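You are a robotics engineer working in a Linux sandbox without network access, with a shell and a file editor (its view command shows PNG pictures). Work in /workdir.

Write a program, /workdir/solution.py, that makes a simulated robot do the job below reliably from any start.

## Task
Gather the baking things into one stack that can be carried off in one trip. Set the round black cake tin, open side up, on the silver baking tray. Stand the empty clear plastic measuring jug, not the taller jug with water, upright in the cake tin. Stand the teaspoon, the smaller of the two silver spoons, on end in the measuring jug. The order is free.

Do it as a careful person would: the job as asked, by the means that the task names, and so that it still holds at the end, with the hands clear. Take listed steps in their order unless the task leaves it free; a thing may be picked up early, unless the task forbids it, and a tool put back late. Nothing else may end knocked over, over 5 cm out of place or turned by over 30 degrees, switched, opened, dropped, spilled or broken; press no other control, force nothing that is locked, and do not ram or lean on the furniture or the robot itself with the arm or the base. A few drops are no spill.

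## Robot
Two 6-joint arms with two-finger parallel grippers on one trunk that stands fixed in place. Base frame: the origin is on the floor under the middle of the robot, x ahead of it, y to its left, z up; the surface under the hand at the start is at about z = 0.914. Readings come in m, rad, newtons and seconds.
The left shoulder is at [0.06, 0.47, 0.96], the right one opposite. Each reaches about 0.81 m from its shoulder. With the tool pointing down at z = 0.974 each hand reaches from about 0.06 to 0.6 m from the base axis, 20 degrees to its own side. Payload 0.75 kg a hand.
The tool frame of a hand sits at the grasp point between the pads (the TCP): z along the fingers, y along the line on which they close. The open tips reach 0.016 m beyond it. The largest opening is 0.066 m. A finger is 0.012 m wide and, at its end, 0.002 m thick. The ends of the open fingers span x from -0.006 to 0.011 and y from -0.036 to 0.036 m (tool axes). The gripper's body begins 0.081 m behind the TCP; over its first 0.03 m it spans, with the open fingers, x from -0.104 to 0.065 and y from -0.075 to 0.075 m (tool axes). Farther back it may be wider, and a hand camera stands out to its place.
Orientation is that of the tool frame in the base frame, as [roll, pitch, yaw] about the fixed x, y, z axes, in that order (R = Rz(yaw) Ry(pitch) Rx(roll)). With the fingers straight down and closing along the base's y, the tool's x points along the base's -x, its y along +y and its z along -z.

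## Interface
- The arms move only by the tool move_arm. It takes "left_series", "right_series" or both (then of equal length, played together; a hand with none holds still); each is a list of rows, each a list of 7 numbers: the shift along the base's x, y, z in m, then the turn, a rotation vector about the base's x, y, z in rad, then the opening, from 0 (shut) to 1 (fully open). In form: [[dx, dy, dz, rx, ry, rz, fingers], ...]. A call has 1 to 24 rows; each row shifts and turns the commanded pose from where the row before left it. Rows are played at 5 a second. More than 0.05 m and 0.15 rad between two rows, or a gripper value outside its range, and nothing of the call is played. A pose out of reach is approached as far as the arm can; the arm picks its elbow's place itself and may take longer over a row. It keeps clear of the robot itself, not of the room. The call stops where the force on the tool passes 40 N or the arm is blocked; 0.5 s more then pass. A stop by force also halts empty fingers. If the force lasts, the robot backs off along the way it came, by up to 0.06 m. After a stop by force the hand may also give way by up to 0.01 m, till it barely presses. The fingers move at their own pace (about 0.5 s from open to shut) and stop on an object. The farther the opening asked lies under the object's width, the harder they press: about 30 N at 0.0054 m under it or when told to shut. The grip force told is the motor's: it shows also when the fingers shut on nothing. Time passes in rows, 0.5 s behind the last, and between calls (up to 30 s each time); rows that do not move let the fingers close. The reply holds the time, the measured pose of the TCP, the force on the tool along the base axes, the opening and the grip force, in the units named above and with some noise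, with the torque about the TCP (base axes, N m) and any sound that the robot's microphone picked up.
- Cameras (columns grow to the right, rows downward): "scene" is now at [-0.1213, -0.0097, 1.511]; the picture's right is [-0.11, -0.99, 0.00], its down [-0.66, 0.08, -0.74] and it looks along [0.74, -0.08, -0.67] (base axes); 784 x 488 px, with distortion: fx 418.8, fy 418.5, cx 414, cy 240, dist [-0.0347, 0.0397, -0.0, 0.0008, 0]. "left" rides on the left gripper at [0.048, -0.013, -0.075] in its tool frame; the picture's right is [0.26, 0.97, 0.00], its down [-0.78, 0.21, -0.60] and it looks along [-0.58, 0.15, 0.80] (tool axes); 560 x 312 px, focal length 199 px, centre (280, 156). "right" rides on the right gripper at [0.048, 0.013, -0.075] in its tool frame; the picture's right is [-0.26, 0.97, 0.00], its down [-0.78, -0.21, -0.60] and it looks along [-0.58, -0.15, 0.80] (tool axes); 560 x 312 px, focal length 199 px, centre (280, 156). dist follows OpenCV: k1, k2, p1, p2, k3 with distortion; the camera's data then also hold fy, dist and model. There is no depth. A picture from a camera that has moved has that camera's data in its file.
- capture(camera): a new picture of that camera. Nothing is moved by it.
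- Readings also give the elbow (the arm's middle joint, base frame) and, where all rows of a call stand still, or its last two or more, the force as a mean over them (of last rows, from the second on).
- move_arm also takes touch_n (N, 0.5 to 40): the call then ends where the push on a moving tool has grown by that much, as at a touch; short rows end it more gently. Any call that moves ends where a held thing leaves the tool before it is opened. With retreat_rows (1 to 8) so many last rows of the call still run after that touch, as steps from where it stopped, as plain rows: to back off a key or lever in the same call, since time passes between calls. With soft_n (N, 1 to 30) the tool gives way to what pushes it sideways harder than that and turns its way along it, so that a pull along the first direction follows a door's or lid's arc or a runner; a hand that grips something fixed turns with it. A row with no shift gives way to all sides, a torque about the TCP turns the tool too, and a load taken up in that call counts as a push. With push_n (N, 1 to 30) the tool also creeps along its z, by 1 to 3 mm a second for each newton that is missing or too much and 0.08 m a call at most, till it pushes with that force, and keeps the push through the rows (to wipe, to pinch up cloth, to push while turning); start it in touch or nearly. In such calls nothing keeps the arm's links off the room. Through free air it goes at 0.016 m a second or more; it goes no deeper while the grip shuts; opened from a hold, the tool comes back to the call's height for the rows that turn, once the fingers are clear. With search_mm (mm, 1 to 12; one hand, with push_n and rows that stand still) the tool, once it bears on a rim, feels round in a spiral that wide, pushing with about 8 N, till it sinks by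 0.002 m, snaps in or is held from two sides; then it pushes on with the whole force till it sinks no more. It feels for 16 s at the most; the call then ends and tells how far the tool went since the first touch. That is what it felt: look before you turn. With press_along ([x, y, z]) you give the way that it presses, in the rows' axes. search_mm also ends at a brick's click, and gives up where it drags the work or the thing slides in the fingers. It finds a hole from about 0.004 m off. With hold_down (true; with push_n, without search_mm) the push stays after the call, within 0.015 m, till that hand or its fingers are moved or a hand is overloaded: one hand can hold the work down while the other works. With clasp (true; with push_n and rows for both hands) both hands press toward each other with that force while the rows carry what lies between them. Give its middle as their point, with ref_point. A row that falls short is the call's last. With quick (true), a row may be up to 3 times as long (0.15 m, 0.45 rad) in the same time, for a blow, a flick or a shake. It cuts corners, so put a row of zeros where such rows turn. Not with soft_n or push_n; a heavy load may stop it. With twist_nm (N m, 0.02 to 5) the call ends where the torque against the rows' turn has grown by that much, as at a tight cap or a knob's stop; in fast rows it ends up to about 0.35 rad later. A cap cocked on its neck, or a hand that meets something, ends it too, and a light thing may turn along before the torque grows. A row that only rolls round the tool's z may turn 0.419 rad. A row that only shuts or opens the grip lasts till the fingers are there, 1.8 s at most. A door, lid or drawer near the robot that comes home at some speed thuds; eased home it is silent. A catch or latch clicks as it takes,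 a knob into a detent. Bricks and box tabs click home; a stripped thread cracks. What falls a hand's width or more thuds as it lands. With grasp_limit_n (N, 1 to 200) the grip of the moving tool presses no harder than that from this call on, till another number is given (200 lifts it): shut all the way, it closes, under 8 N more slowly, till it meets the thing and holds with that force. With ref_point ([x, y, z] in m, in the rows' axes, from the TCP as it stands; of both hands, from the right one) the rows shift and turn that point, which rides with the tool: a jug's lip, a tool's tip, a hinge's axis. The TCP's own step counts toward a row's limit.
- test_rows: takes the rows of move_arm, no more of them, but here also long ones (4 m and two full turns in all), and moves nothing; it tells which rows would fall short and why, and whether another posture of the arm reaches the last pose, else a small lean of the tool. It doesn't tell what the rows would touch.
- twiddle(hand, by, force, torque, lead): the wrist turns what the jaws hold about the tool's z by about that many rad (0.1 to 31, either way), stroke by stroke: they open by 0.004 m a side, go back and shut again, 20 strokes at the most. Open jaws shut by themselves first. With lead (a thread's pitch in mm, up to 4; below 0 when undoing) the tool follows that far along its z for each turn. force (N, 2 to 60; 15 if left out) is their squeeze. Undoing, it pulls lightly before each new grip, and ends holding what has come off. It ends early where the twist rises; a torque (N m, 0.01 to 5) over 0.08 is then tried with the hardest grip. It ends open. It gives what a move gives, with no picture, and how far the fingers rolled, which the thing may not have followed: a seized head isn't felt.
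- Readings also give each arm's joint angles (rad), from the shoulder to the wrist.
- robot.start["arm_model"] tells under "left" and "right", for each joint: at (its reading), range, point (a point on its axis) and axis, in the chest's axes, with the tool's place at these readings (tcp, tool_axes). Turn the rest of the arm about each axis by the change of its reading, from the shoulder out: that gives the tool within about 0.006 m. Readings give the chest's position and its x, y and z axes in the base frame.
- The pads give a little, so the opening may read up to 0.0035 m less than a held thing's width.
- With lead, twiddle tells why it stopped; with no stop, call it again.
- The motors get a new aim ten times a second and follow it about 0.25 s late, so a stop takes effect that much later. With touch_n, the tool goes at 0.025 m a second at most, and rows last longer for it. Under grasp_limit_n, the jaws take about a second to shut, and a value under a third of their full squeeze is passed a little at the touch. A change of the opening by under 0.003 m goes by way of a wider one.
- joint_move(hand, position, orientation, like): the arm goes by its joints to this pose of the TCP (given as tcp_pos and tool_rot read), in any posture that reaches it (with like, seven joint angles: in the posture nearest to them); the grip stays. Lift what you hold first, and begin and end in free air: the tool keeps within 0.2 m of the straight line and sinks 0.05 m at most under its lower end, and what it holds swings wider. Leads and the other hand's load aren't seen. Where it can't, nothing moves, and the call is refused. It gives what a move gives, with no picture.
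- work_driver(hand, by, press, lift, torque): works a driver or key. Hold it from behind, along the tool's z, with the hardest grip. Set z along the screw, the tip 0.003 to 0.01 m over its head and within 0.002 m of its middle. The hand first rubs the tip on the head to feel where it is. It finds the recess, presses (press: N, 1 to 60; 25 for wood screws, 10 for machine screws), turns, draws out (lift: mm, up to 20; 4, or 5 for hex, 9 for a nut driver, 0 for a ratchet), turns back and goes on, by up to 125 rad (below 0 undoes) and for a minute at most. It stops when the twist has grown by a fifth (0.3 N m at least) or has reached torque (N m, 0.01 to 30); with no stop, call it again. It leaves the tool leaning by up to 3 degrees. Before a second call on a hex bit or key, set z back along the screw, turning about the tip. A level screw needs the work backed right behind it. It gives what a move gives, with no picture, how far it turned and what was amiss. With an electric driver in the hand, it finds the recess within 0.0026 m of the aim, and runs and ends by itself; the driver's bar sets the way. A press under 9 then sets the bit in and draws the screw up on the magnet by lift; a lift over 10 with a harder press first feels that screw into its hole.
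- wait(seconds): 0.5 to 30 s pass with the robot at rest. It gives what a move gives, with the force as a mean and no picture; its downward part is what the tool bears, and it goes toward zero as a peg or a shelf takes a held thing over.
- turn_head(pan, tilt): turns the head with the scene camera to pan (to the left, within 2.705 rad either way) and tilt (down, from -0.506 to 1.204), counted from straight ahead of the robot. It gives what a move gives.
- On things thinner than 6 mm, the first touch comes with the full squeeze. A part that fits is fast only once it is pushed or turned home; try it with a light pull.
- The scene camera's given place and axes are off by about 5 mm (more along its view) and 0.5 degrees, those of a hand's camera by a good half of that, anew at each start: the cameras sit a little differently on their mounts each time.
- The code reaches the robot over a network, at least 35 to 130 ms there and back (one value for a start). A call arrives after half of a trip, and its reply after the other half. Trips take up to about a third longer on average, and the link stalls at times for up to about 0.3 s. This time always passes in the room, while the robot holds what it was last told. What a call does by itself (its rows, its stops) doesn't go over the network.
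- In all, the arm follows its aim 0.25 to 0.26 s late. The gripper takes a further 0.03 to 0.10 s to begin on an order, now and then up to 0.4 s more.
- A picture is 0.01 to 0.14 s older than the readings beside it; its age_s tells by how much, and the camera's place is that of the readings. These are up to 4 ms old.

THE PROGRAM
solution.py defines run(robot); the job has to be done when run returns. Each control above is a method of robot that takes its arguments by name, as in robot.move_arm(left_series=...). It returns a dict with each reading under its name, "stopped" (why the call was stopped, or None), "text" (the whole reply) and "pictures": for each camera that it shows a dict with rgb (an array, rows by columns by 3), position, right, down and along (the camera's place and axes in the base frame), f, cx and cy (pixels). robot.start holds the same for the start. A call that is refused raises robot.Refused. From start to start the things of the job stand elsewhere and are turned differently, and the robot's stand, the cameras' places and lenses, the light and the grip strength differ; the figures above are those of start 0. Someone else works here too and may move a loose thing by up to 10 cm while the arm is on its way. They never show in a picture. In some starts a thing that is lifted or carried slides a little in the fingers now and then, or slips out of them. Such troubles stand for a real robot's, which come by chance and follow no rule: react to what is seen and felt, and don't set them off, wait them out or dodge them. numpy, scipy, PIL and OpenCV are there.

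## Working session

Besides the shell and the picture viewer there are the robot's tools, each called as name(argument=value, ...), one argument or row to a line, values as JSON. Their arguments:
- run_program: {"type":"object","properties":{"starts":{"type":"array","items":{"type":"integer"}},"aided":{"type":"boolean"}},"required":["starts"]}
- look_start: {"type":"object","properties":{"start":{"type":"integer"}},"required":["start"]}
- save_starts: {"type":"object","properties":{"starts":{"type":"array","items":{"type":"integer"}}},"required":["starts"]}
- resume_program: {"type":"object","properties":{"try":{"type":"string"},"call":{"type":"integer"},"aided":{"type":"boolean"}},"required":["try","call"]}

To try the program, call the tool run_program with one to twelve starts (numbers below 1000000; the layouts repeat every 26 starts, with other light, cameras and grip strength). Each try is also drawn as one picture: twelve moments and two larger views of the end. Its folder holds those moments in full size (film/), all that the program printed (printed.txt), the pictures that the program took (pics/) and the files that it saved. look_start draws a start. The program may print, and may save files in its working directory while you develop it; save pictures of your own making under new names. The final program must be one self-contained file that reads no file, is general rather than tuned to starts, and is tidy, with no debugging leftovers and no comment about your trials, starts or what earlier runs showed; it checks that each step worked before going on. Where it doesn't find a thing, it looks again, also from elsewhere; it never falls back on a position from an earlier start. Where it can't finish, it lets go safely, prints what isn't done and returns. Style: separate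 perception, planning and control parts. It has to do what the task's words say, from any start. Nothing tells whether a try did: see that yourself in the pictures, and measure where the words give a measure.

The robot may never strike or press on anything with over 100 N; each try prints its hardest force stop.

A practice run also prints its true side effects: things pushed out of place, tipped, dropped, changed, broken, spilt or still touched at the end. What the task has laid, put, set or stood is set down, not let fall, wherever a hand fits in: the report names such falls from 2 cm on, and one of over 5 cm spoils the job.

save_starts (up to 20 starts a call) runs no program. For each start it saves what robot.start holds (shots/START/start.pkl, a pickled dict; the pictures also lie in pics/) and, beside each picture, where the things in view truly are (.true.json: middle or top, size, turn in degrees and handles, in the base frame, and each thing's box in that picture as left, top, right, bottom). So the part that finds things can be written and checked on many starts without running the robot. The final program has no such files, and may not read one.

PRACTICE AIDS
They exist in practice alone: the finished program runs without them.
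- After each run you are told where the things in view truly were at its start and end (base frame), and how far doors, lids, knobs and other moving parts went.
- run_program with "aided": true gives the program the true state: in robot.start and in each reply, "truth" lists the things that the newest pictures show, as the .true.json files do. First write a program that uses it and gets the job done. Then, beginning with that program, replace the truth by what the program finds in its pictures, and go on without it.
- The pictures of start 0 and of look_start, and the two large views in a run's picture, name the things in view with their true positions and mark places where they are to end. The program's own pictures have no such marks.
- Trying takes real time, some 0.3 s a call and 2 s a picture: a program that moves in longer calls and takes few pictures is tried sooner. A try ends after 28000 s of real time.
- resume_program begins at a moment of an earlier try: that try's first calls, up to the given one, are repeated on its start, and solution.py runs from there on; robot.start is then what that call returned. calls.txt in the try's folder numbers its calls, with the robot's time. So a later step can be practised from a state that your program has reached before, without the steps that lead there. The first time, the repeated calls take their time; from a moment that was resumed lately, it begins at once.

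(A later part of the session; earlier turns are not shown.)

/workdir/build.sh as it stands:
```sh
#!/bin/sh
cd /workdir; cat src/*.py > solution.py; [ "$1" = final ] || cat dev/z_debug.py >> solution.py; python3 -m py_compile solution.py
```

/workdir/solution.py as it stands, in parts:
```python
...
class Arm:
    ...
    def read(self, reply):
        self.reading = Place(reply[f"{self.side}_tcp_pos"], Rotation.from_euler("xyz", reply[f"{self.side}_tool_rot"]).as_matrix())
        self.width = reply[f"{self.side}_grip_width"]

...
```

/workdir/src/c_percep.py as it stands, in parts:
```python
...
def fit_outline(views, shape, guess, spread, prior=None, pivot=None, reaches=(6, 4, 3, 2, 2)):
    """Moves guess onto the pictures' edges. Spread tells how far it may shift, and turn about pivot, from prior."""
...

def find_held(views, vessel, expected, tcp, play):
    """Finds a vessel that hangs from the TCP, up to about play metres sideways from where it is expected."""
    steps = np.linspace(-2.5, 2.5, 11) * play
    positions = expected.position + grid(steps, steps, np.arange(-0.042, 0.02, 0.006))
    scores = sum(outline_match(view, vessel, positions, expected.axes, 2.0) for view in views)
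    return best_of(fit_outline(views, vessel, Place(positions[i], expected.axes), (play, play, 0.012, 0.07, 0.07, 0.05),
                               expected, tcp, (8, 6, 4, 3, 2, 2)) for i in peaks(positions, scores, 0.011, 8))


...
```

run_program(
  starts=[15,17,20,23,25,26,27,29,30,47,48,50],
  aided=true,
)

```text
start 15: the program ran to its end; ended at 18 s after 10 calls; force stops 0; side effects: cake tin is still touched; picture: runs/016_start15/film.png
truly, at the start (base frame, m): cake tin middle [0.437, -0.297, 0.951], turned 98.0 degrees; baking tray middle [0.427, 0.006, 0.923], turned -178.0 degrees; measuring jug middle [0.639, 0.305, 0.986], turned -164.0 degrees; teaspoon middle [0.333, 0.329, 0.921], turned 30.0 degrees; measuring jug top [0.653, 0.309, 0.918], turned -164.0 degrees
truly, at the end (base frame, m): cake tin middle [0.453, -0.309, 0.956], turned 90.0 degrees; baking tray middle [0.427, 0.006, 0.923], turned -178.0 degrees; measuring jug middle [0.639, 0.305, 0.986], turned -164.0 degrees; teaspoon middle [0.333, 0.329, 0.921], turned 30.0 degrees; measuring jug top [0.653, 0.309, 0.918], turned -164.0 degrees; dinner plate middle [0.48, 0.645, 0.933], turned -73.0 degrees; dinner plate middle [0.48, 0.645, 0.926], turned -90.0 degrees

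    gripped = find_pinched(self.scene(), vessel, source, arm.tool.position)
              ^^^^^^^^^^^^
NameError: name 'find_pinched' is not defined

start 17: the program ran to its end; ended at 30 s after 16 calls; force stops 0; side effects: cake tin is still touched; picture: runs/016_start17/film.png
truly, at the start (base frame, m): cake tin middle [0.443, -0.305, 0.951], turned 104.0 degrees; baking tray middle [0.5, 0.05, 0.923], turned 0.0 degrees; measuring jug middle [0.601, 0.385, 0.986], turned 34.0 degrees; teaspoon middle [0.358, 0.302, 0.921], turned 128.0 degrees
truly, at the end (base frame, m): cake tin middle [0.467, -0.266, 0.951], turned 106.0 degrees; baking tray middle [0.5, 0.05, 0.923], turned 0.0 degrees; measuring jug middle [0.601, 0.385, 0.986], turned 34.0 degrees; teaspoon middle [0.358, 0.302, 0.921], turned 128.0 degrees; measuring jug top [0.589, 0.377, 0.918], turned 34.0 degrees; dinner plate middle [0.48, 0.695, 0.933], turned -73.0 degrees; dinner plate middle [0.48, 0.695, 0.926], turned -90.0 degrees
Looking again: the cake tin has been moved.

    gripped = find_pinched(self.scene(), vessel, source, arm.tool.position)
              ^^^^^^^^^^^^
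NameError: name 'find_pinched' is not defined

start 20: the program ran to its end; ended at 20 s after 11 calls; force stops 0; side effects: cake tin is still touched; picture: runs/016_start20/film.png
truly, at the start (base frame, m): cake tin middle [0.457, -0.341, 0.951], turned 64.0 degrees; baking tray middle [0.449, -0.025, 0.923], turned -173.0 degrees; measuring jug middle [0.617, 0.261, 0.986], turned 130.0 degrees; teaspoon middle [0.341, 0.321, 0.921], turned -4.0 degrees; measuring jug top [0.626, 0.25, 0.918], turned 130.0 degrees
truly, at the end (base frame, m): cake tin middle [0.457, -0.343, 0.952], turned 64.0 degrees; baking tray middle [0.449, -0.025, 0.923], turned -173.0 degrees; measuring jug middle [0.617, 0.261, 0.986], turned 130.0 degrees; teaspoon middle [0.341, 0.321, 0.921], turned -4.0 degrees; measuring jug top [0.626, 0.25, 0.918], turned 130.0 degrees; dinner plate middle [0.43, 0.645, 0.933], turned -73.0 degrees; dinner plate middle [0.43, 0.645, 0.926], turned -90.0 degrees

    gripped = find_pinched(self.scene(), vessel, source, arm.tool.position)
              ^^^^^^^^^^^^
NameError: name 'find_pinched' is not defined

start 23: the program ran to its end; ended at 18 s after 10 calls; force stops 0; side effects: cake tin is still touched; picture: runs/016_start23/film.png
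truly, at the start (base frame, m): cake tin middle [0.412, -0.306, 0.951], turned 154.0 degrees; baking tray middle [0.45, 0.0, 0.923], turned 0.0 degrees; measuring jug middle [0.62, 0.221, 0.986], turned 178.0 degrees; teaspoon middle [0.367, 0.373, 0.921], turned -152.0 degrees; measuring jug top [0.635, 0.22, 0.918], turned 178.0 degrees
truly, at the end (base frame, m): cake tin middle [0.418, -0.317, 0.952], turned 152.0 degrees; baking tray middle [0.45, 0.0, 0.923], turned 0.0 degrees; measuring jug middle [0.62, 0.221, 0.986], turned 178.0 degrees; teaspoon middle [0.367, 0.373, 0.921], turned -152.0 degrees; measuring jug top [0.635, 0.22, 0.918], turned 178.0 degrees; dinner plate middle [0.43, 0.645, 0.933], turned -73.0 degrees; dinner plate middle [0.43, 0.645, 0.926], turned -90.0 degrees

    gripped = find_pinched(self.scene(), vessel, source, arm.tool.position)
              ^^^^^^^^^^^^
NameError: name 'find_pinched' is not defined

start 25: the program ran to its end; ended at 19 s after 11 calls; force stops 0; side effects: cake tin is still touched; picture: runs/016_start25/film.png
truly, at the start (base frame, m): cake tin middle [0.642, -0.285, 0.951], turned 86.0 degrees; baking tray middle [0.492, -0.007, 0.923], turned 4.0 degrees; measuring jug middle [0.655, 0.305, 0.986], turned -124.0 degrees; teaspoon middle [0.402, 0.315, 0.921], turned -162.0 degrees
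truly, at the end (base frame, m): cake tin middle [0.64, -0.283, 0.952], turned 87.0 degrees; baking tray middle [0.492, -0.007, 0.923], turned 4.0 degrees; measuring jug middle [0.655, 0.305, 0.986], turned -124.0 degrees; teaspoon middle [0.402, 0.315, 0.921], turned -162.0 degrees; dinner plate middle [0.53, 0.645, 0.933], turned -73.0 degrees; dinner plate middle [0.53, 0.645, 0.926], turned -90.0 degrees

    gripped = find_pinched(self.scene(), vessel, source, arm.tool.position)
              ^^^^^^^^^^^^
NameError: name 'find_pinched' is not defined

start 26: the program ran to its end; ended at 18 s after 10 calls; force stops 0; side effects: cake tin is still touched; picture: runs/016_start26/film.png
truly, at the start (base frame, m): cake tin middle [0.423, -0.349, 0.951], turned 146.0 degrees; baking tray middle [0.45, 0.0, 0.923], turned 0.0 degrees; measuring jug middle [0.586, 0.253, 0.986], turned 174.0 degrees; teaspoon middle [0.304, 0.337, 0.921], turned -96.0 degrees; measuring jug top [0.601, 0.252, 0.918], turned 174.0 degrees
truly, at the end (base frame, m): cake tin middle [0.428, -0.353, 0.952], turned 143.0 degrees; baking tray middle [0.45, 0.0, 0.923], turned 0.0 degrees; measuring jug middle [0.586, 0.253, 0.986], turned 174.0 degrees; teaspoon middle [0.304, 0.337, 0.921], turned -96.0 degrees; measuring jug top [0.601, 0.252, 0.918], turned 174.0 degrees; dinner plate middle [0.43, 0.645, 0.933], turned -73.0 degrees; dinner plate middle [0.43, 0.645, 0.926], turned -90.0 degrees

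    gripped = find_pinched(self.scene(), vessel, source, arm.tool.position)
              ^^^^^^^^^^^^
NameError: name 'find_pinched' is not defined

start 27: the program ran to its end; ended at 18 s after 10 calls; force stops 0; side effects: cake tin is still touched; picture: runs/016_start27/film.png
truly, at the start (base frame, m): cake tin middle [0.547, -0.231, 0.951], turned 123.0 degrees; baking tray middle [0.496, 0.077, 0.923], turned -179.0 degrees; measuring jug middle [0.481, 0.349, 0.986], turned -24.0 degrees; teaspoon middle [0.292, 0.365, 0.921], turned 28.0 degrees; measuring jug top [0.468, 0.355, 0.918], turned -24.0 degrees
truly, at the end (base frame, m): cake tin middle [0.529, -0.24, 0.951], turned 135.0 degrees; baking tray middle [0.496, 0.077, 0.923], turned -179.0 degrees; measuring jug middle [0.481, 0.349, 0.986], turned -24.0 degrees; teaspoon middle [0.292, 0.365, 0.921], turned 28.0 degrees; measuring jug top [0.468, 0.355, 0.918], turned -24.0 degrees; dinner plate middle [0.43, 0.745, 0.933], turned -73.0 degrees; dinner plate middle [0.43, 0.745, 0.926], turned -90.0 degrees

    gripped = find_pinched(self.scene(), vessel, source, arm.tool.position)
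              ^^^^^^^^^^^^
NameError: name 'find_pinched' is not defined

start 29: the program ran to its end; ended at 17 s after 10 calls; force stops 0; side effects: cake tin is still touched; picture: runs/016_start29/film.png
truly, at the start (base frame, m): cake tin middle [0.5, -0.34, 0.951], turned 12.0 degrees; baking tray middle [0.5, 0.05, 0.923], turned 0.0 degrees; measuring jug middle [0.628, 0.311, 0.986], turned -132.0 degrees; teaspoon middle [0.462, 0.371, 0.921], turned 121.0 degrees; measuring jug top [0.638, 0.322, 0.918], turned -132.0 degrees
truly, at the end (base frame, m): cake tin middle [0.507, -0.345, 0.954], turned 8.0 degrees; baking tray middle [0.5, 0.05, 0.923], turned 0.0 degrees; measuring jug middle [0.628, 0.311, 0.986], turned -132.0 degrees; teaspoon middle [0.462, 0.371, 0.921], turned 121.0 degrees; measuring jug top [0.638, 0.322, 0.918], turned -132.0 degrees; dinner plate middle [0.48, 0.695, 0.933], turned -73.0 degrees; dinner plate middle [0.48, 0.695, 0.926], turned -90.0 degrees

    gripped = find_pinched(self.scene(), vessel, source, arm.tool.position)
              ^^^^^^^^^^^^
NameError: name 'find_pinched' is not defined

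start 30: the program ran to its end; ended at 17 s after 10 calls; force stops 0; side effects: cake tin is still touched; picture: runs/016_start30/film.png
truly, at the start (base frame, m): cake tin middle [0.437, -0.299, 0.951], turned -148.0 degrees; baking tray middle [0.479, 0.065, 0.923], turned 177.0 degrees; measuring jug middle [0.652, 0.338, 0.986], turned 18.0 degrees; teaspoon middle [0.366, 0.328, 0.921], turned -44.0 degrees; measuring jug top [0.638, 0.333, 0.918], turned 18.0 degrees
truly, at the end (base frame, m): cake tin middle [0.436, -0.307, 0.952], turned -146.0 degrees; baking tray middle [0.479, 0.065, 0.923], turned 177.0 degrees; measuring jug middle [0.652, 0.338, 0.986], turned 18.0 degrees; teaspoon middle [0.366, 0.328, 0.921], turned -44.0 degrees; measuring jug top [0.638, 0.333, 0.918], turned 18.0 degrees; dinner plate middle [0.43, 0.695, 0.933], turned -73.0 degrees; dinner plate middle [0.43, 0.695, 0.926], turned -90.0 degrees

    gripped = find_pinched(self.scene(), vessel, source, arm.tool.position)
              ^^^^^^^^^^^^
NameError: name 'find_pinched' is not defined

start 47: the program ran to its end; ended at 21 s after 11 calls; force stops 0; side effects: cake tin is still touched; picture: runs/016_start47/film.png
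truly, at the start (base frame, m): cake tin middle [0.505, -0.39, 0.951], turned 176.0 degrees; baking tray middle [0.5, -0.05, 0.923], turned 0.0 degrees; measuring jug middle [0.644, 0.255, 0.986], turned 167.0 degrees; teaspoon middle [0.436, 0.178, 0.921], turned 49.0 degrees; measuring jug top [0.658, 0.252, 0.918], turned 167.0 degrees
truly, at the end (base frame, m): cake tin middle [0.519, -0.397, 0.952], turned 167.0 degrees; baking tray middle [0.5, -0.05, 0.923], turned 0.0 degrees; measuring jug middle [0.644, 0.255, 0.986], turned 167.0 degrees; teaspoon middle [0.436, 0.178, 0.921], turned 49.0 degrees; measuring jug top [0.658, 0.252, 0.918], turned 167.0 degrees; dinner plate middle [0.48, 0.595, 0.933], turned -73.0 degrees; dinner plate middle [0.48, 0.595, 0.926], turned -90.0 degrees

    gripped = find_pinched(self.scene(), vessel, source, arm.tool.position)
              ^^^^^^^^^^^^
NameError: name 'find_pinched' is not defined

start 48: the program ran to its end; ended at 30 s after 16 calls; force stops 0; side effects: cake tin is still touched; picture: runs/016_start48/film.png
truly, at the start (base frame, m): cake tin middle [0.586, -0.373, 0.951], turned -12.0 degrees; baking tray middle [0.534, -0.072, 0.923], turned 176.0 degrees; measuring jug middle [0.698, 0.314, 0.986], turned -136.0 degrees; teaspoon middle [0.422, 0.361, 0.921], turned -168.0 degrees; measuring jug top [0.709, 0.324, 0.918], turned -136.0 degrees
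truly, at the end (base frame, m): cake tin middle [0.599, -0.422, 0.951], turned -11.0 degrees; baking tray middle [0.534, -0.072, 0.923], turned 176.0 degrees; measuring jug middle [0.698, 0.314, 0.986], turned -136.0 degrees; teaspoon middle [0.422, 0.361, 0.921], turned -168.0 degrees; measuring jug top [0.709, 0.324, 0.918], turned -136.0 degrees; dinner plate middle [0.53, 0.645, 0.933], turned -73.0 degrees; dinner plate middle [0.53, 0.645, 0.926], turned -90.0 degrees
Looking again: the cake tin has been moved.

    gripped = find_pinched(self.scene(), vessel, source, arm.tool.position)
              ^^^^^^^^^^^^
NameError: name 'find_pinched' is not defined

start 50: the program ran to its end; ended at 17 s after 10 calls; force stops 0; side effects: cake tin is still touched; picture: runs/016_start50/film.png
truly, at the start (base frame, m): cake tin middle [0.427, -0.395, 0.951], turned 144.0 degrees; baking tray middle [0.5, -0.05, 0.923], turned 0.0 degrees; measuring jug middle [0.624, 0.283, 0.986], turned 102.0 degrees; teaspoon middle [0.32, 0.3, 0.921], turned 72.0 degrees; measuring jug top [0.627, 0.269, 0.918], turned 102.0 degrees; dinner plate middle [0.48, 0.595, 0.933], turned -73.0 degrees; dinner plate middle [0.48, 0.595, 0.926], turned -90.0 degrees
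truly, at the end (base frame, m): cake tin middle [0.417, -0.39, 0.951], turned 150.0 degrees; baking tray middle [0.5, -0.05, 0.923], turned 0.0 degrees; measuring jug middle [0.624, 0.283, 0.986], turned 102.0 degrees; teaspoon middle [0.32, 0.3, 0.921], turned 72.0 degrees; measuring jug top [0.627, 0.269, 0.918], turned 102.0 degrees; dinner plate middle [0.48, 0.595, 0.933], turned -73.0 degrees; dinner plate middle [0.48, 0.595, 0.926], turned -90.0 degrees

    gripped = find_pinched(self.scene(), vessel, source, arm.tool.position)
              ^^^^^^^^^^^^
NameError: name 'find_pinched' is not defined
```

```bash
cd /workdir && python3 -m dev.rep 016
```

```text
016_start15 tin push 14,-15 t2 e -9,-10,-1 w3.1
    hand .87 ; held  ; NameError: name 'find_pinched' is not defined
016_start17 tin push -4,-3 t0 e -8,-10,-4 w2.9
    hand .95 .96 ; held  ; the cake tin has been moved; NameError: name 'find_pinched' is not defined
016_start20 tin push 0,-2 t0 e -4,-1,-4 w2.9
    hand .97 ; held  ; NameError: name 'find_pinched' is not defined
016_start23 tin push 4,-12 t0 e 11,-15,-1 w2.9
    hand .95 ; held  ; NameError: name 'find_pinched' is not defined
016_start25 tin push -3,1 t0 e -8,-3,-6 w4.5
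    hand .93 ; held  ; NameError: name 'find_pinched' is not defined
016_start26 tin push 5,-4 t0 e 0,-4,4 w2.8
    hand .94 ; held  ; NameError: name 'find_pinched' is not defined
016_start27 tin push -19,-6 t0 e -7,-3,-5 w4.5
    hand .95 ; held  ; NameError: name 'find_pinched' is not defined
016_start29 tin push 7,-5 t1 e -2,-7,7 w3.9
    hand .88 ; held  ; NameError: name 'find_pinched' is not defined
016_start30 tin push -2,-8 t1 e 2,-6,-9 w2.9
    hand .97 ; held  ; NameError: name 'find_pinched' is not defined
016_start47 tin push 15,-4 t0 e 7,-3,-3 w2.7
    hand .93 ; held  ; NameError: name 'find_pinched' is not defined
016_start48 tin push -1,9 t0 e -3,8,-11 w3.9
    hand .90 .90 ; held  ; the cake tin has been moved; NameError: name 'find_pinched' is not defined
016_start50 tin push -11,3 t0 e -15,23,-7 w2.5
    hand .88 ; held  ; NameError: name 'find_pinched' is not defined
```

```bash
cd /workdir && python3 - <<'EOF'
from dev.ed import *
sub('c_percep.py','def find_held(','''def find_pinched(view, vessel, stood, tcp):
    """Finds a standing vessel that closing fingers at the TCP have drawn a little from where it stood."""
    return fit_outline([view], vessel, stood, (0.006, 0.006, 0.001, 0.03, 0.03, 0.12), pivot=tcp, reaches=(10, 8, 6, 4, 3, 2, 2))


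def find_held(''')
EOF
cat > dev/names.py <<'EOF'
import symtable,builtins,sys
src=open('/workdir/solution.py').read(); top=symtable.symtable(src,'s','exec')
defined={s.get_name() for s in top.get_symbols() if s.is_assigned() or s.is_imported()}; used=set()
def walk(t):
    used.update(s.get_name() for s in t.get_symbols() if s.is_referenced() and s.is_global())
    for c in t.get_children(): walk(c)
walk(top); u=used-defined-set(dir(builtins)); n=defined-used-{'run'}
if u or n: print('undefined',u,'unused',n)
EOF
echo 'python3 dev/names.py' >> build.sh; ./build.sh
```

```text
undefined set() unused {'sys'}
```

run_program(
  starts=[15,17],
  aided=true,
)

```text
start 15: the program ran to its end; ended at 212 s after 111 calls; force stops 0; side effects: none; picture: runs/017_start15/film.png
truly, at the start (base frame, m): cake tin middle [0.437, -0.297, 0.951], turned 98.0 degrees; baking tray middle [0.427, 0.006, 0.923], turned -178.0 degrees; measuring jug middle [0.639, 0.305, 0.986], turned -164.0 degrees; teaspoon middle [0.333, 0.329, 0.921], turned 30.0 degrees; measuring jug top [0.653, 0.309, 0.918], turned -164.0 degrees
truly, at the end (base frame, m): cake tin middle [0.42, 0.007, 0.955], turned 86.0 degrees; baking tray middle [0.427, 0.006, 0.923], turned -178.0 degrees; measuring jug middle [0.432, 0.015, 0.994], turned -142.0 degrees; teaspoon middle [0.463, 0.005, 0.99], turned 133.0 degrees; measuring jug top [0.443, 0.023, 0.926], turned -142.0 degrees; dinner plate middle [0.48, 0.645, 0.933], turned -73.0 degrees; dinner plate middle [0.48, 0.645, 0.926], turned -90.0 degrees
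Looking again: the teaspoon is not under the fingers.
Looking again: the teaspoon is not in the fingers.
The stack is complete.

start 17: the program ran to its end; ended at 167 s after 96 calls; force stops 0; side effects: none; picture: runs/017_start17/film.png
truly, at the start (base frame, m): cake tin middle [0.443, -0.305, 0.951], turned 104.0 degrees; baking tray middle [0.5, 0.05, 0.923], turned 0.0 degrees; measuring jug middle [0.601, 0.385, 0.986], turned 34.0 degrees; teaspoon middle [0.358, 0.302, 0.921], turned 128.0 degrees
truly, at the end (base frame, m): cake tin middle [0.454, 0.054, 0.955], turned 92.0 degrees; baking tray middle [0.5, 0.05, 0.923], turned 0.0 degrees; measuring jug middle [0.45, 0.056, 0.994], turned 16.0 degrees; teaspoon middle [0.458, 0.032, 0.992], turned 127.0 degrees; measuring jug top [0.436, 0.052, 0.926], turned 16.0 degrees; dinner plate middle [0.48, 0.695, 0.933], turned -73.0 degrees; dinner plate middle [0.48, 0.695, 0.926], turned -90.0 degrees
Looking again: the cake tin slid in the fingers.
The stack is complete.
```

```bash
cd /workdir && python3 -m dev.rep 017
```

```text
017_start15 tin push 14,-15 t2 e -9,-11,-1 w3.1 | fall 1 t0 F6 | jug push -1,1 t1 e -12,-7,3 w8.7 | fall 1 t1 F7 | sp z930 F7 w7.4 | sp z931 F8 w7.6 | spoon fall 11 t104>117 at 11,4 jug t0 moved 2
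    hand .88 .69 .93 .92 .77 ; held .98 .93 .96 .89 .82 .77 ; the teaspoon is not under the fingers; the teaspoon is not in the fingers; spoon_evidence  0.000; spoon_evidence  0.000; spoon_evidence  1.000
017_start17 tin push -7,-3 t0 e -8,-9,-4 w2.7 | tin push 0,-2 t0 e -8,-8,-4 w4.0 | fall 1 t1 F4 | jug push 1,0 t1 e -4,-12,7 w3.6 | fall 1 t0 F10 | sp z929 F7 w7.8 | spoon fall 5 t82>73 at 20,4 jug t0 moved 4
    hand .96 .95 .90 .92 .94 .66 ; held .95 .97 .93 .80 .88 .79 .66 ; the cake tin slid in the fingers; spoon_evidence  1.000
```

run_program(
  starts=[20,23,25,26,27,29,30,47,48,50],
  aided=true,
)

```text
start 20: the program ran to its end; ended at 144 s after 81 calls; force stops 0; side effects: none; picture: runs/018_start20/film.png
truly, at the start (base frame, m): cake tin middle [0.457, -0.341, 0.951], turned 64.0 degrees; baking tray middle [0.449, -0.025, 0.923], turned -173.0 degrees; measuring jug middle [0.617, 0.261, 0.986], turned 130.0 degrees; teaspoon middle [0.341, 0.321, 0.921], turned -4.0 degrees; measuring jug top [0.626, 0.25, 0.918], turned 130.0 degrees
truly, at the end (base frame, m): cake tin middle [0.403, -0.03, 0.955], turned 64.0 degrees; baking tray middle [0.449, -0.025, 0.923], turned -173.0 degrees; measuring jug middle [0.394, -0.037, 0.994], turned 37.0 degrees; teaspoon middle [0.391, -0.073, 0.992], turned 108.0 degrees; measuring jug top [0.382, -0.046, 0.926], turned 37.0 degrees; dinner plate middle [0.43, 0.645, 0.933], turned -73.0 degrees; dinner plate middle [0.43, 0.645, 0.926], turned -90.0 degrees
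The stack is complete.

start 23: the program ran to its end; ended at 138 s after 80 calls; force stops 0; side effects: none; picture: runs/018_start23/film.png
truly, at the start (base frame, m): cake tin middle [0.412, -0.306, 0.951], turned 154.0 degrees; baking tray middle [0.45, 0.0, 0.923], turned 0.0 degrees; measuring jug middle [0.62, 0.221, 0.986], turned 178.0 degrees; teaspoon middle [0.367, 0.373, 0.921], turned -152.0 degrees; measuring jug top [0.635, 0.22, 0.918], turned 178.0 degrees
truly, at the end (base frame, m): cake tin middle [0.441, 0.001, 0.955], turned 148.0 degrees; baking tray middle [0.45, 0.0, 0.923], turned 0.0 degrees; measuring jug middle [0.453, 0.007, 0.994], turned -152.0 degrees; teaspoon middle [0.481, -0.007, 0.991], turned 123.0 degrees; measuring jug top [0.466, 0.014, 0.926], turned -152.0 degrees; dinner plate middle [0.43, 0.645, 0.933], turned -73.0 degrees; dinner plate middle [0.43, 0.645, 0.926], turned -90.0 degrees
Looking again: the cake tin has been moved.
The stack is complete.

start 25: the program ran to its end; ended at 140 s after 83 calls; force stops 0; side effects: none; picture: runs/018_start25/film.png
truly, at the start (base frame, m): cake tin middle [0.642, -0.285, 0.951], turned 86.0 degrees; baking tray middle [0.492, -0.007, 0.923], turned 4.0 degrees; measuring jug middle [0.655, 0.305, 0.986], turned -124.0 degrees; teaspoon middle [0.402, 0.315, 0.921], turned -162.0 degrees
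truly, at the end (base frame, m): cake tin middle [0.433, -0.009, 0.955], turned 85.0 degrees; baking tray middle [0.492, -0.007, 0.923], turned 4.0 degrees; measuring jug middle [0.435, 0.0, 0.994], turned -145.0 degrees; teaspoon middle [0.474, -0.007, 0.992], turned 137.0 degrees; measuring jug top [0.447, 0.008, 0.926], turned -145.0 degrees; dinner plate middle [0.53, 0.645, 0.933], turned -73.0 degrees; dinner plate middle [0.53, 0.645, 0.926], turned -90.0 degrees
Looking again: the measuring jug has been moved.
The stack is complete.

start 26: the program ran to its end; ended at 154 s after 85 calls; force stops 0; side effects: none; picture: runs/018_start26/film.png
truly, at the start (base frame, m): cake tin middle [0.423, -0.349, 0.951], turned 146.0 degrees; baking tray middle [0.45, 0.0, 0.923], turned 0.0 degrees; measuring jug middle [0.586, 0.253, 0.986], turned 174.0 degrees; teaspoon middle [0.304, 0.337, 0.921], turned -96.0 degrees; measuring jug top [0.601, 0.252, 0.918], turned 174.0 degrees
truly, at the end (base frame, m): cake tin middle [0.439, 0.002, 0.955], turned 135.0 degrees; baking tray middle [0.45, 0.0, 0.923], turned 0.0 degrees; measuring jug middle [0.447, 0.007, 0.994], turned -154.0 degrees; teaspoon middle [0.479, -0.008, 0.992], turned 131.0 degrees; measuring jug top [0.46, 0.013, 0.926], turned -154.0 degrees; dinner plate middle [0.43, 0.645, 0.933], turned -73.0 degrees; dinner plate middle [0.43, 0.645, 0.926], turned -90.0 degrees
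Looking again: the teaspoon is not under the fingers.
The stack is complete.

start 27: the program ran to its end; ended at 133 s after 77 calls; force stops 0; side effects: none; picture: runs/018_start27/film.png
truly, at the start (base frame, m): cake tin middle [0.547, -0.231, 0.951], turned 123.0 degrees; baking tray middle [0.496, 0.077, 0.923], turned -179.0 degrees; measuring jug middle [0.481, 0.349, 0.986], turned -24.0 degrees; teaspoon middle [0.292, 0.365, 0.921], turned 28.0 degrees; measuring jug top [0.468, 0.355, 0.918], turned -24.0 degrees
truly, at the end (base frame, m): cake tin middle [0.45, 0.077, 0.955], turned 126.0 degrees; baking tray middle [0.496, 0.077, 0.923], turned -179.0 degrees; measuring jug middle [0.444, 0.079, 0.994], turned -22.0 degrees; teaspoon middle [0.447, 0.069, 0.989], turned 136.0 degrees; measuring jug top [0.431, 0.085, 0.926], turned -22.0 degrees; dinner plate middle [0.43, 0.745, 0.933], turned -73.0 degrees; dinner plate middle [0.43, 0.745, 0.926], turned -90.0 degrees
The stack is complete.

start 29: the program ran to its end; ended at 158 s after 98 calls; force stops 0; side effects: none; picture: runs/018_start29/film.png
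truly, at the start (base frame, m): cake tin middle [0.5, -0.34, 0.951], turned 12.0 degrees; baking tray middle [0.5, 0.05, 0.923], turned 0.0 degrees; measuring jug middle [0.628, 0.311, 0.986], turned -132.0 degrees; teaspoon middle [0.462, 0.371, 0.921], turned 121.0 degrees; measuring jug top [0.638, 0.322, 0.918], turned -132.0 degrees
truly, at the end (base frame, m): cake tin middle [0.451, 0.051, 0.955], turned 15.0 degrees; baking tray middle [0.5, 0.05, 0.923], turned 0.0 degrees; measuring jug middle [0.455, 0.056, 0.994], turned -138.0 degrees; teaspoon middle [0.477, 0.036, 0.993], turned 113.0 degrees; measuring jug top [0.466, 0.066, 0.926], turned -138.0 degrees; dinner plate middle [0.48, 0.695, 0.933], turned -73.0 degrees; dinner plate middle [0.48, 0.695, 0.926], turned -90.0 degrees
Looking again: the cake tin is not in the fingers.
Looking again: the cake tin has been moved.
The stack is complete.

start 30: the program ran to its end; ended at 130 s after 77 calls; force stops 0; side effects: none; picture: runs/018_start30/film.png
truly, at the start (base frame, m): cake tin middle [0.437, -0.299, 0.951], turned -148.0 degrees; baking tray middle [0.479, 0.065, 0.923], turned 177.0 degrees; measuring jug middle [0.652, 0.338, 0.986], turned 18.0 degrees; teaspoon middle [0.366, 0.328, 0.921], turned -44.0 degrees; measuring jug top [0.638, 0.333, 0.918], turned 18.0 degrees
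truly, at the end (base frame, m): cake tin middle [0.434, 0.07, 0.955], turned -161.0 degrees; baking tray middle [0.479, 0.065, 0.923], turned 177.0 degrees; measuring jug middle [0.43, 0.071, 0.994], turned 24.0 degrees; teaspoon middle [0.44, 0.048, 0.991], turned 119.0 degrees; measuring jug top [0.417, 0.065, 0.926], turned 24.0 degrees; dinner plate middle [0.43, 0.695, 0.933], turned -73.0 degrees; dinner plate middle [0.43, 0.695, 0.926], turned -90.0 degrees
The stack is complete.

start 47: the program ran to its end; ended at 152 s after 81 calls; force stops 0; side effects: none; picture: runs/018_start47/film.png
truly, at the start (base frame, m): cake tin middle [0.505, -0.39, 0.951], turned 176.0 degrees; baking tray middle [0.5, -0.05, 0.923], turned 0.0 degrees; measuring jug middle [0.644, 0.255, 0.986], turned 167.0 degrees; teaspoon middle [0.436, 0.178, 0.921], turned 49.0 degrees; measuring jug top [0.658, 0.252, 0.918], turned 167.0 degrees
truly, at the end (base frame, m): cake tin middle [0.436, -0.04, 0.955], turned 164.0 degrees; baking tray middle [0.5, -0.05, 0.923], turned 0.0 degrees; measuring jug middle [0.451, -0.041, 0.994], turned -172.0 degrees; teaspoon middle [0.471, -0.039, 0.974], turned -172.0 degrees; measuring jug top [0.465, -0.039, 0.926], turned -172.0 degrees; dinner plate middle [0.48, 0.595, 0.933], turned -73.0 degrees; dinner plate middle [0.48, 0.595, 0.926], turned -90.0 degrees
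Looking again: the cake tin has been moved.
The stack is complete.

start 48: the program ran to its end; ended at 153 s after 91 calls; force stops 0; side effects: none; picture: runs/018_start48/film.png
truly, at the start (base frame, m): cake tin middle [0.586, -0.373, 0.951], turned -12.0 degrees; baking tray middle [0.534, -0.072, 0.923], turned 176.0 degrees; measuring jug middle [0.698, 0.314, 0.986], turned -136.0 degrees; teaspoon middle [0.422, 0.361, 0.921], turned -168.0 degrees; measuring jug top [0.709, 0.324, 0.918], turned -136.0 degrees
truly, at the end (base frame, m): cake tin middle [0.472, -0.06, 0.955], turned -18.0 degrees; baking tray middle [0.534, -0.072, 0.923], turned 176.0 degrees; measuring jug middle [0.468, -0.045, 0.994], turned -129.0 degrees; teaspoon middle [0.496, -0.052, 0.991], turned 117.0 degrees; measuring jug top [0.477, -0.033, 0.926], turned -129.0 degrees; dinner plate middle [0.53, 0.645, 0.933], turned -73.0 degrees; dinner plate middle [0.53, 0.645, 0.926], turned -90.0 degrees
Looking again: the cake tin slid in the fingers.
The stack is complete.

start 50: the program ran to its end; ended at 134 s after 78 calls; force stops 0; side effects: none; picture: runs/018_start50/film.png
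truly, at the start (base frame, m): cake tin middle [0.427, -0.395, 0.951], turned 144.0 degrees; baking tray middle [0.5, -0.05, 0.923], turned 0.0 degrees; measuring jug middle [0.624, 0.283, 0.986], turned 102.0 degrees; teaspoon middle [0.32, 0.3, 0.921], turned 72.0 degrees; measuring jug top [0.627, 0.269, 0.918], turned 102.0 degrees; dinner plate middle [0.48, 0.595, 0.933], turned -73.0 degrees; dinner plate middle [0.48, 0.595, 0.926], turned -90.0 degrees
truly, at the end (base frame, m): cake tin middle [0.433, -0.043, 0.955], turned 145.0 degrees; baking tray middle [0.5, -0.05, 0.923], turned 0.0 degrees; measuring jug middle [0.432, -0.04, 0.994], turned 51.0 degrees; teaspoon middle [0.451, -0.066, 0.993], turned 155.0 degrees; measuring jug top [0.423, -0.052, 0.926], turned 51.0 degrees; dinner plate middle [0.48, 0.595, 0.933], turned -73.0 degrees; dinner plate middle [0.48, 0.595, 0.926], turned -90.0 degrees
The stack is complete.
```

```bash
cd /workdir && python3 -m dev.rep 018 | sed 's/spoon_evidence /ev/g'; grep -B3 "SETBACK the teaspoon is not in" runs/017_start15/out.txt | cut -c1-200
```

```text
018_start20 tin push 0,-2 t0 e -4,0,-4 w3.2 | fall 0 t0 F5 | jug push -4,-5 t3 e -2,5,3 w9.1 | fall 1 t1 F3 | sp z924 F8 w8.4 | spoon fall 3 t83>71 at 14,-6 jug t0 moved 3
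    hand .96 .75 .92 .92 .67 ; held .97 .94 .92 .69 .74 .55 ; ev 1.000
018_start23 tin push 0,-8 t0 e 13,-13,-1 w3.9 | fall 1 t0 F7 | jug push -3,3 t1 e 9,-1,-2 w9.5 | fall 1 t2 F12 | sp z932 F10 w8.4 | spoon fall 3 t77>70 at 18,-1 jug t0 moved 0
    hand .95 .93 .65 .90 .88 .81 ; held .97 .94 .95 .83 .80 .77 ; the cake tin has been moved; ev 1.000
018_start25 tin push -4,1 t0 e -7,-3,-6 w4.5 | fall 1 t0 F7 | jug push -4,8 t2 e -9,-3,3 w7.9 | fall 1 t2 F-3 | sp z924 F13 w8.0 | spoon fall 11 t82>73 at 19,11 jug t0 moved 0
    hand .92 .86 .82 .92 .91 .75 ; held .97 .97 .97 .89 .76 .75 ; the measuring jug has been moved; ev 1.000
018_start26 tin push 5,-4 t0 e 0,-3,4 w2.7 | fall 0 t0 F6 | jug push 5,-8 t5 e 4,-2,7 w4.4 | fall 1 t1 F7 | sp z929 F8 w7.7 | spoon fall 9 t83>72 at 17,1 jug t0 moved 3
    hand .92 .73 .93 .93 .92 .68 ; held .97 .94 .91 .77 .80 .77 .79 ; the teaspoon is not under the fingers; ev 0.100; ev 1.000
018_start27 tin push -16,-7 t0 e -7,-3,-5 w4.0 | fall 1 t0 F2 | jug push 0,-2 t0 e -8,-1,7 w3.4 | fall 1 t0 F12 | sp z928 F7 w7.3 | spoon fall 25 t74>66 at 12,0 jug t0 moved 0
    hand .97 .86 .92 .88 .65 ; held .97 .95 .95 .94 .71 .75 ; ev 1.000
018_start29 tin push 7,-6 t1 e -2,-7,7 w4.2 | tin push 1,-6 t0 e -2,-5,7 w3.9 | fall 0 t0 F8 | jug push 1,0 t1 e -7,4,1 w3.6 | fall 1 t1 F15 | sp z926 F8 w7.7 | spoon fall 5 t82>75 at 22,-9 jug t0 moved 4
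    hand .87 .89 .90 .90 .87 .89 .88 .60 ; held .96 .95 .85 .88 .70 .67 .76 ; the cake tin is not in the fingers; the cake tin has been moved; ev 1.000
018_start30 tin push -2,-9 t0 e 2,-7,-9 w2.9 | fall 0 t0 F0 | jug push 2,-8 t5 e -11,-4,11 w4.7 | fall 6 t6 F12 | sp z934 F7 w7.4 | spoon fall 33 t75>72 at 21,10 jug t0 moved 0
    hand .97 .85 .90 .91 .92 .65 ; held .97 .93 .94 .84 .72 .74 .43 ; ev 1.000
018_start47 tin push 12,-2 t0 e 8,-1,-2 w2.8 | fall 1 t0 F7 | jug push -2,-1 t1 e -3,-10,1 w9.6 | fall 1 t1 F11 | sp z930 F14 w8.0 | spoon fall 60 t91>44 at 18,-9 jug t0 moved 5
    hand .92 .93 .66 .88 .86 .71 ; held .97 .93 .95 .75 .68 .78 ; the cake tin has been moved; ev 1.000
018_start48 tin push -7,11 t0 e -4,9,-10 w2.9 | tin push -3,10 t0 e -5,9,-10 w2.7 | fall 1 t0 F5 | jug push -6,5 t1 e -12,4,6 w8.6 | fall 2 t2 F-2 | sp z931 F7 w7.9 | spoon fall 7 t77>70 at 20,3 jug t0 moved 0
    hand .90 .90 .61 .93 .89 .69 ; held .93 .96 .95 .92 .87 .68 .58 ; the cake tin slid in the fingers; ev 1.000
018_start50 tin push -10,4 t0 e -15,24,-7 w2.5 | fall 6 t3 F5 | jug push -7,-3 t1 e 2,15,0 w8.7 | fall 1 t1 F9 | sp z930 F9 w7.9 | spoon fall 5 t80>76 at 27,11 jug t0 moved 11
    hand .86 .72 .92 .91 .92 .67 ; held .96 .94 .92 .65 .61 .64 .40 ; ev 1.000
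82 150.9 l shut_on_surface/press_down 349,366,930 off -2,0,-38 Fz 6.9 w 7.4  spoon[394,390,921 y29 t7 f912]
83 152.5 l rise/move 345,368,962 off -6,2,-51 Fz -10.2 w 7.4  spoon[390,392,953 y29 t9 f943]
84 155.4 l travel/move 374,273,1054 off 0,0,0 Fz 4.3 w 0.0 row 11 (left hand): the held thing left the tool spoon[365,294,922 y54 t176 f911]
SETBACK the teaspoon is not in the fingers
```

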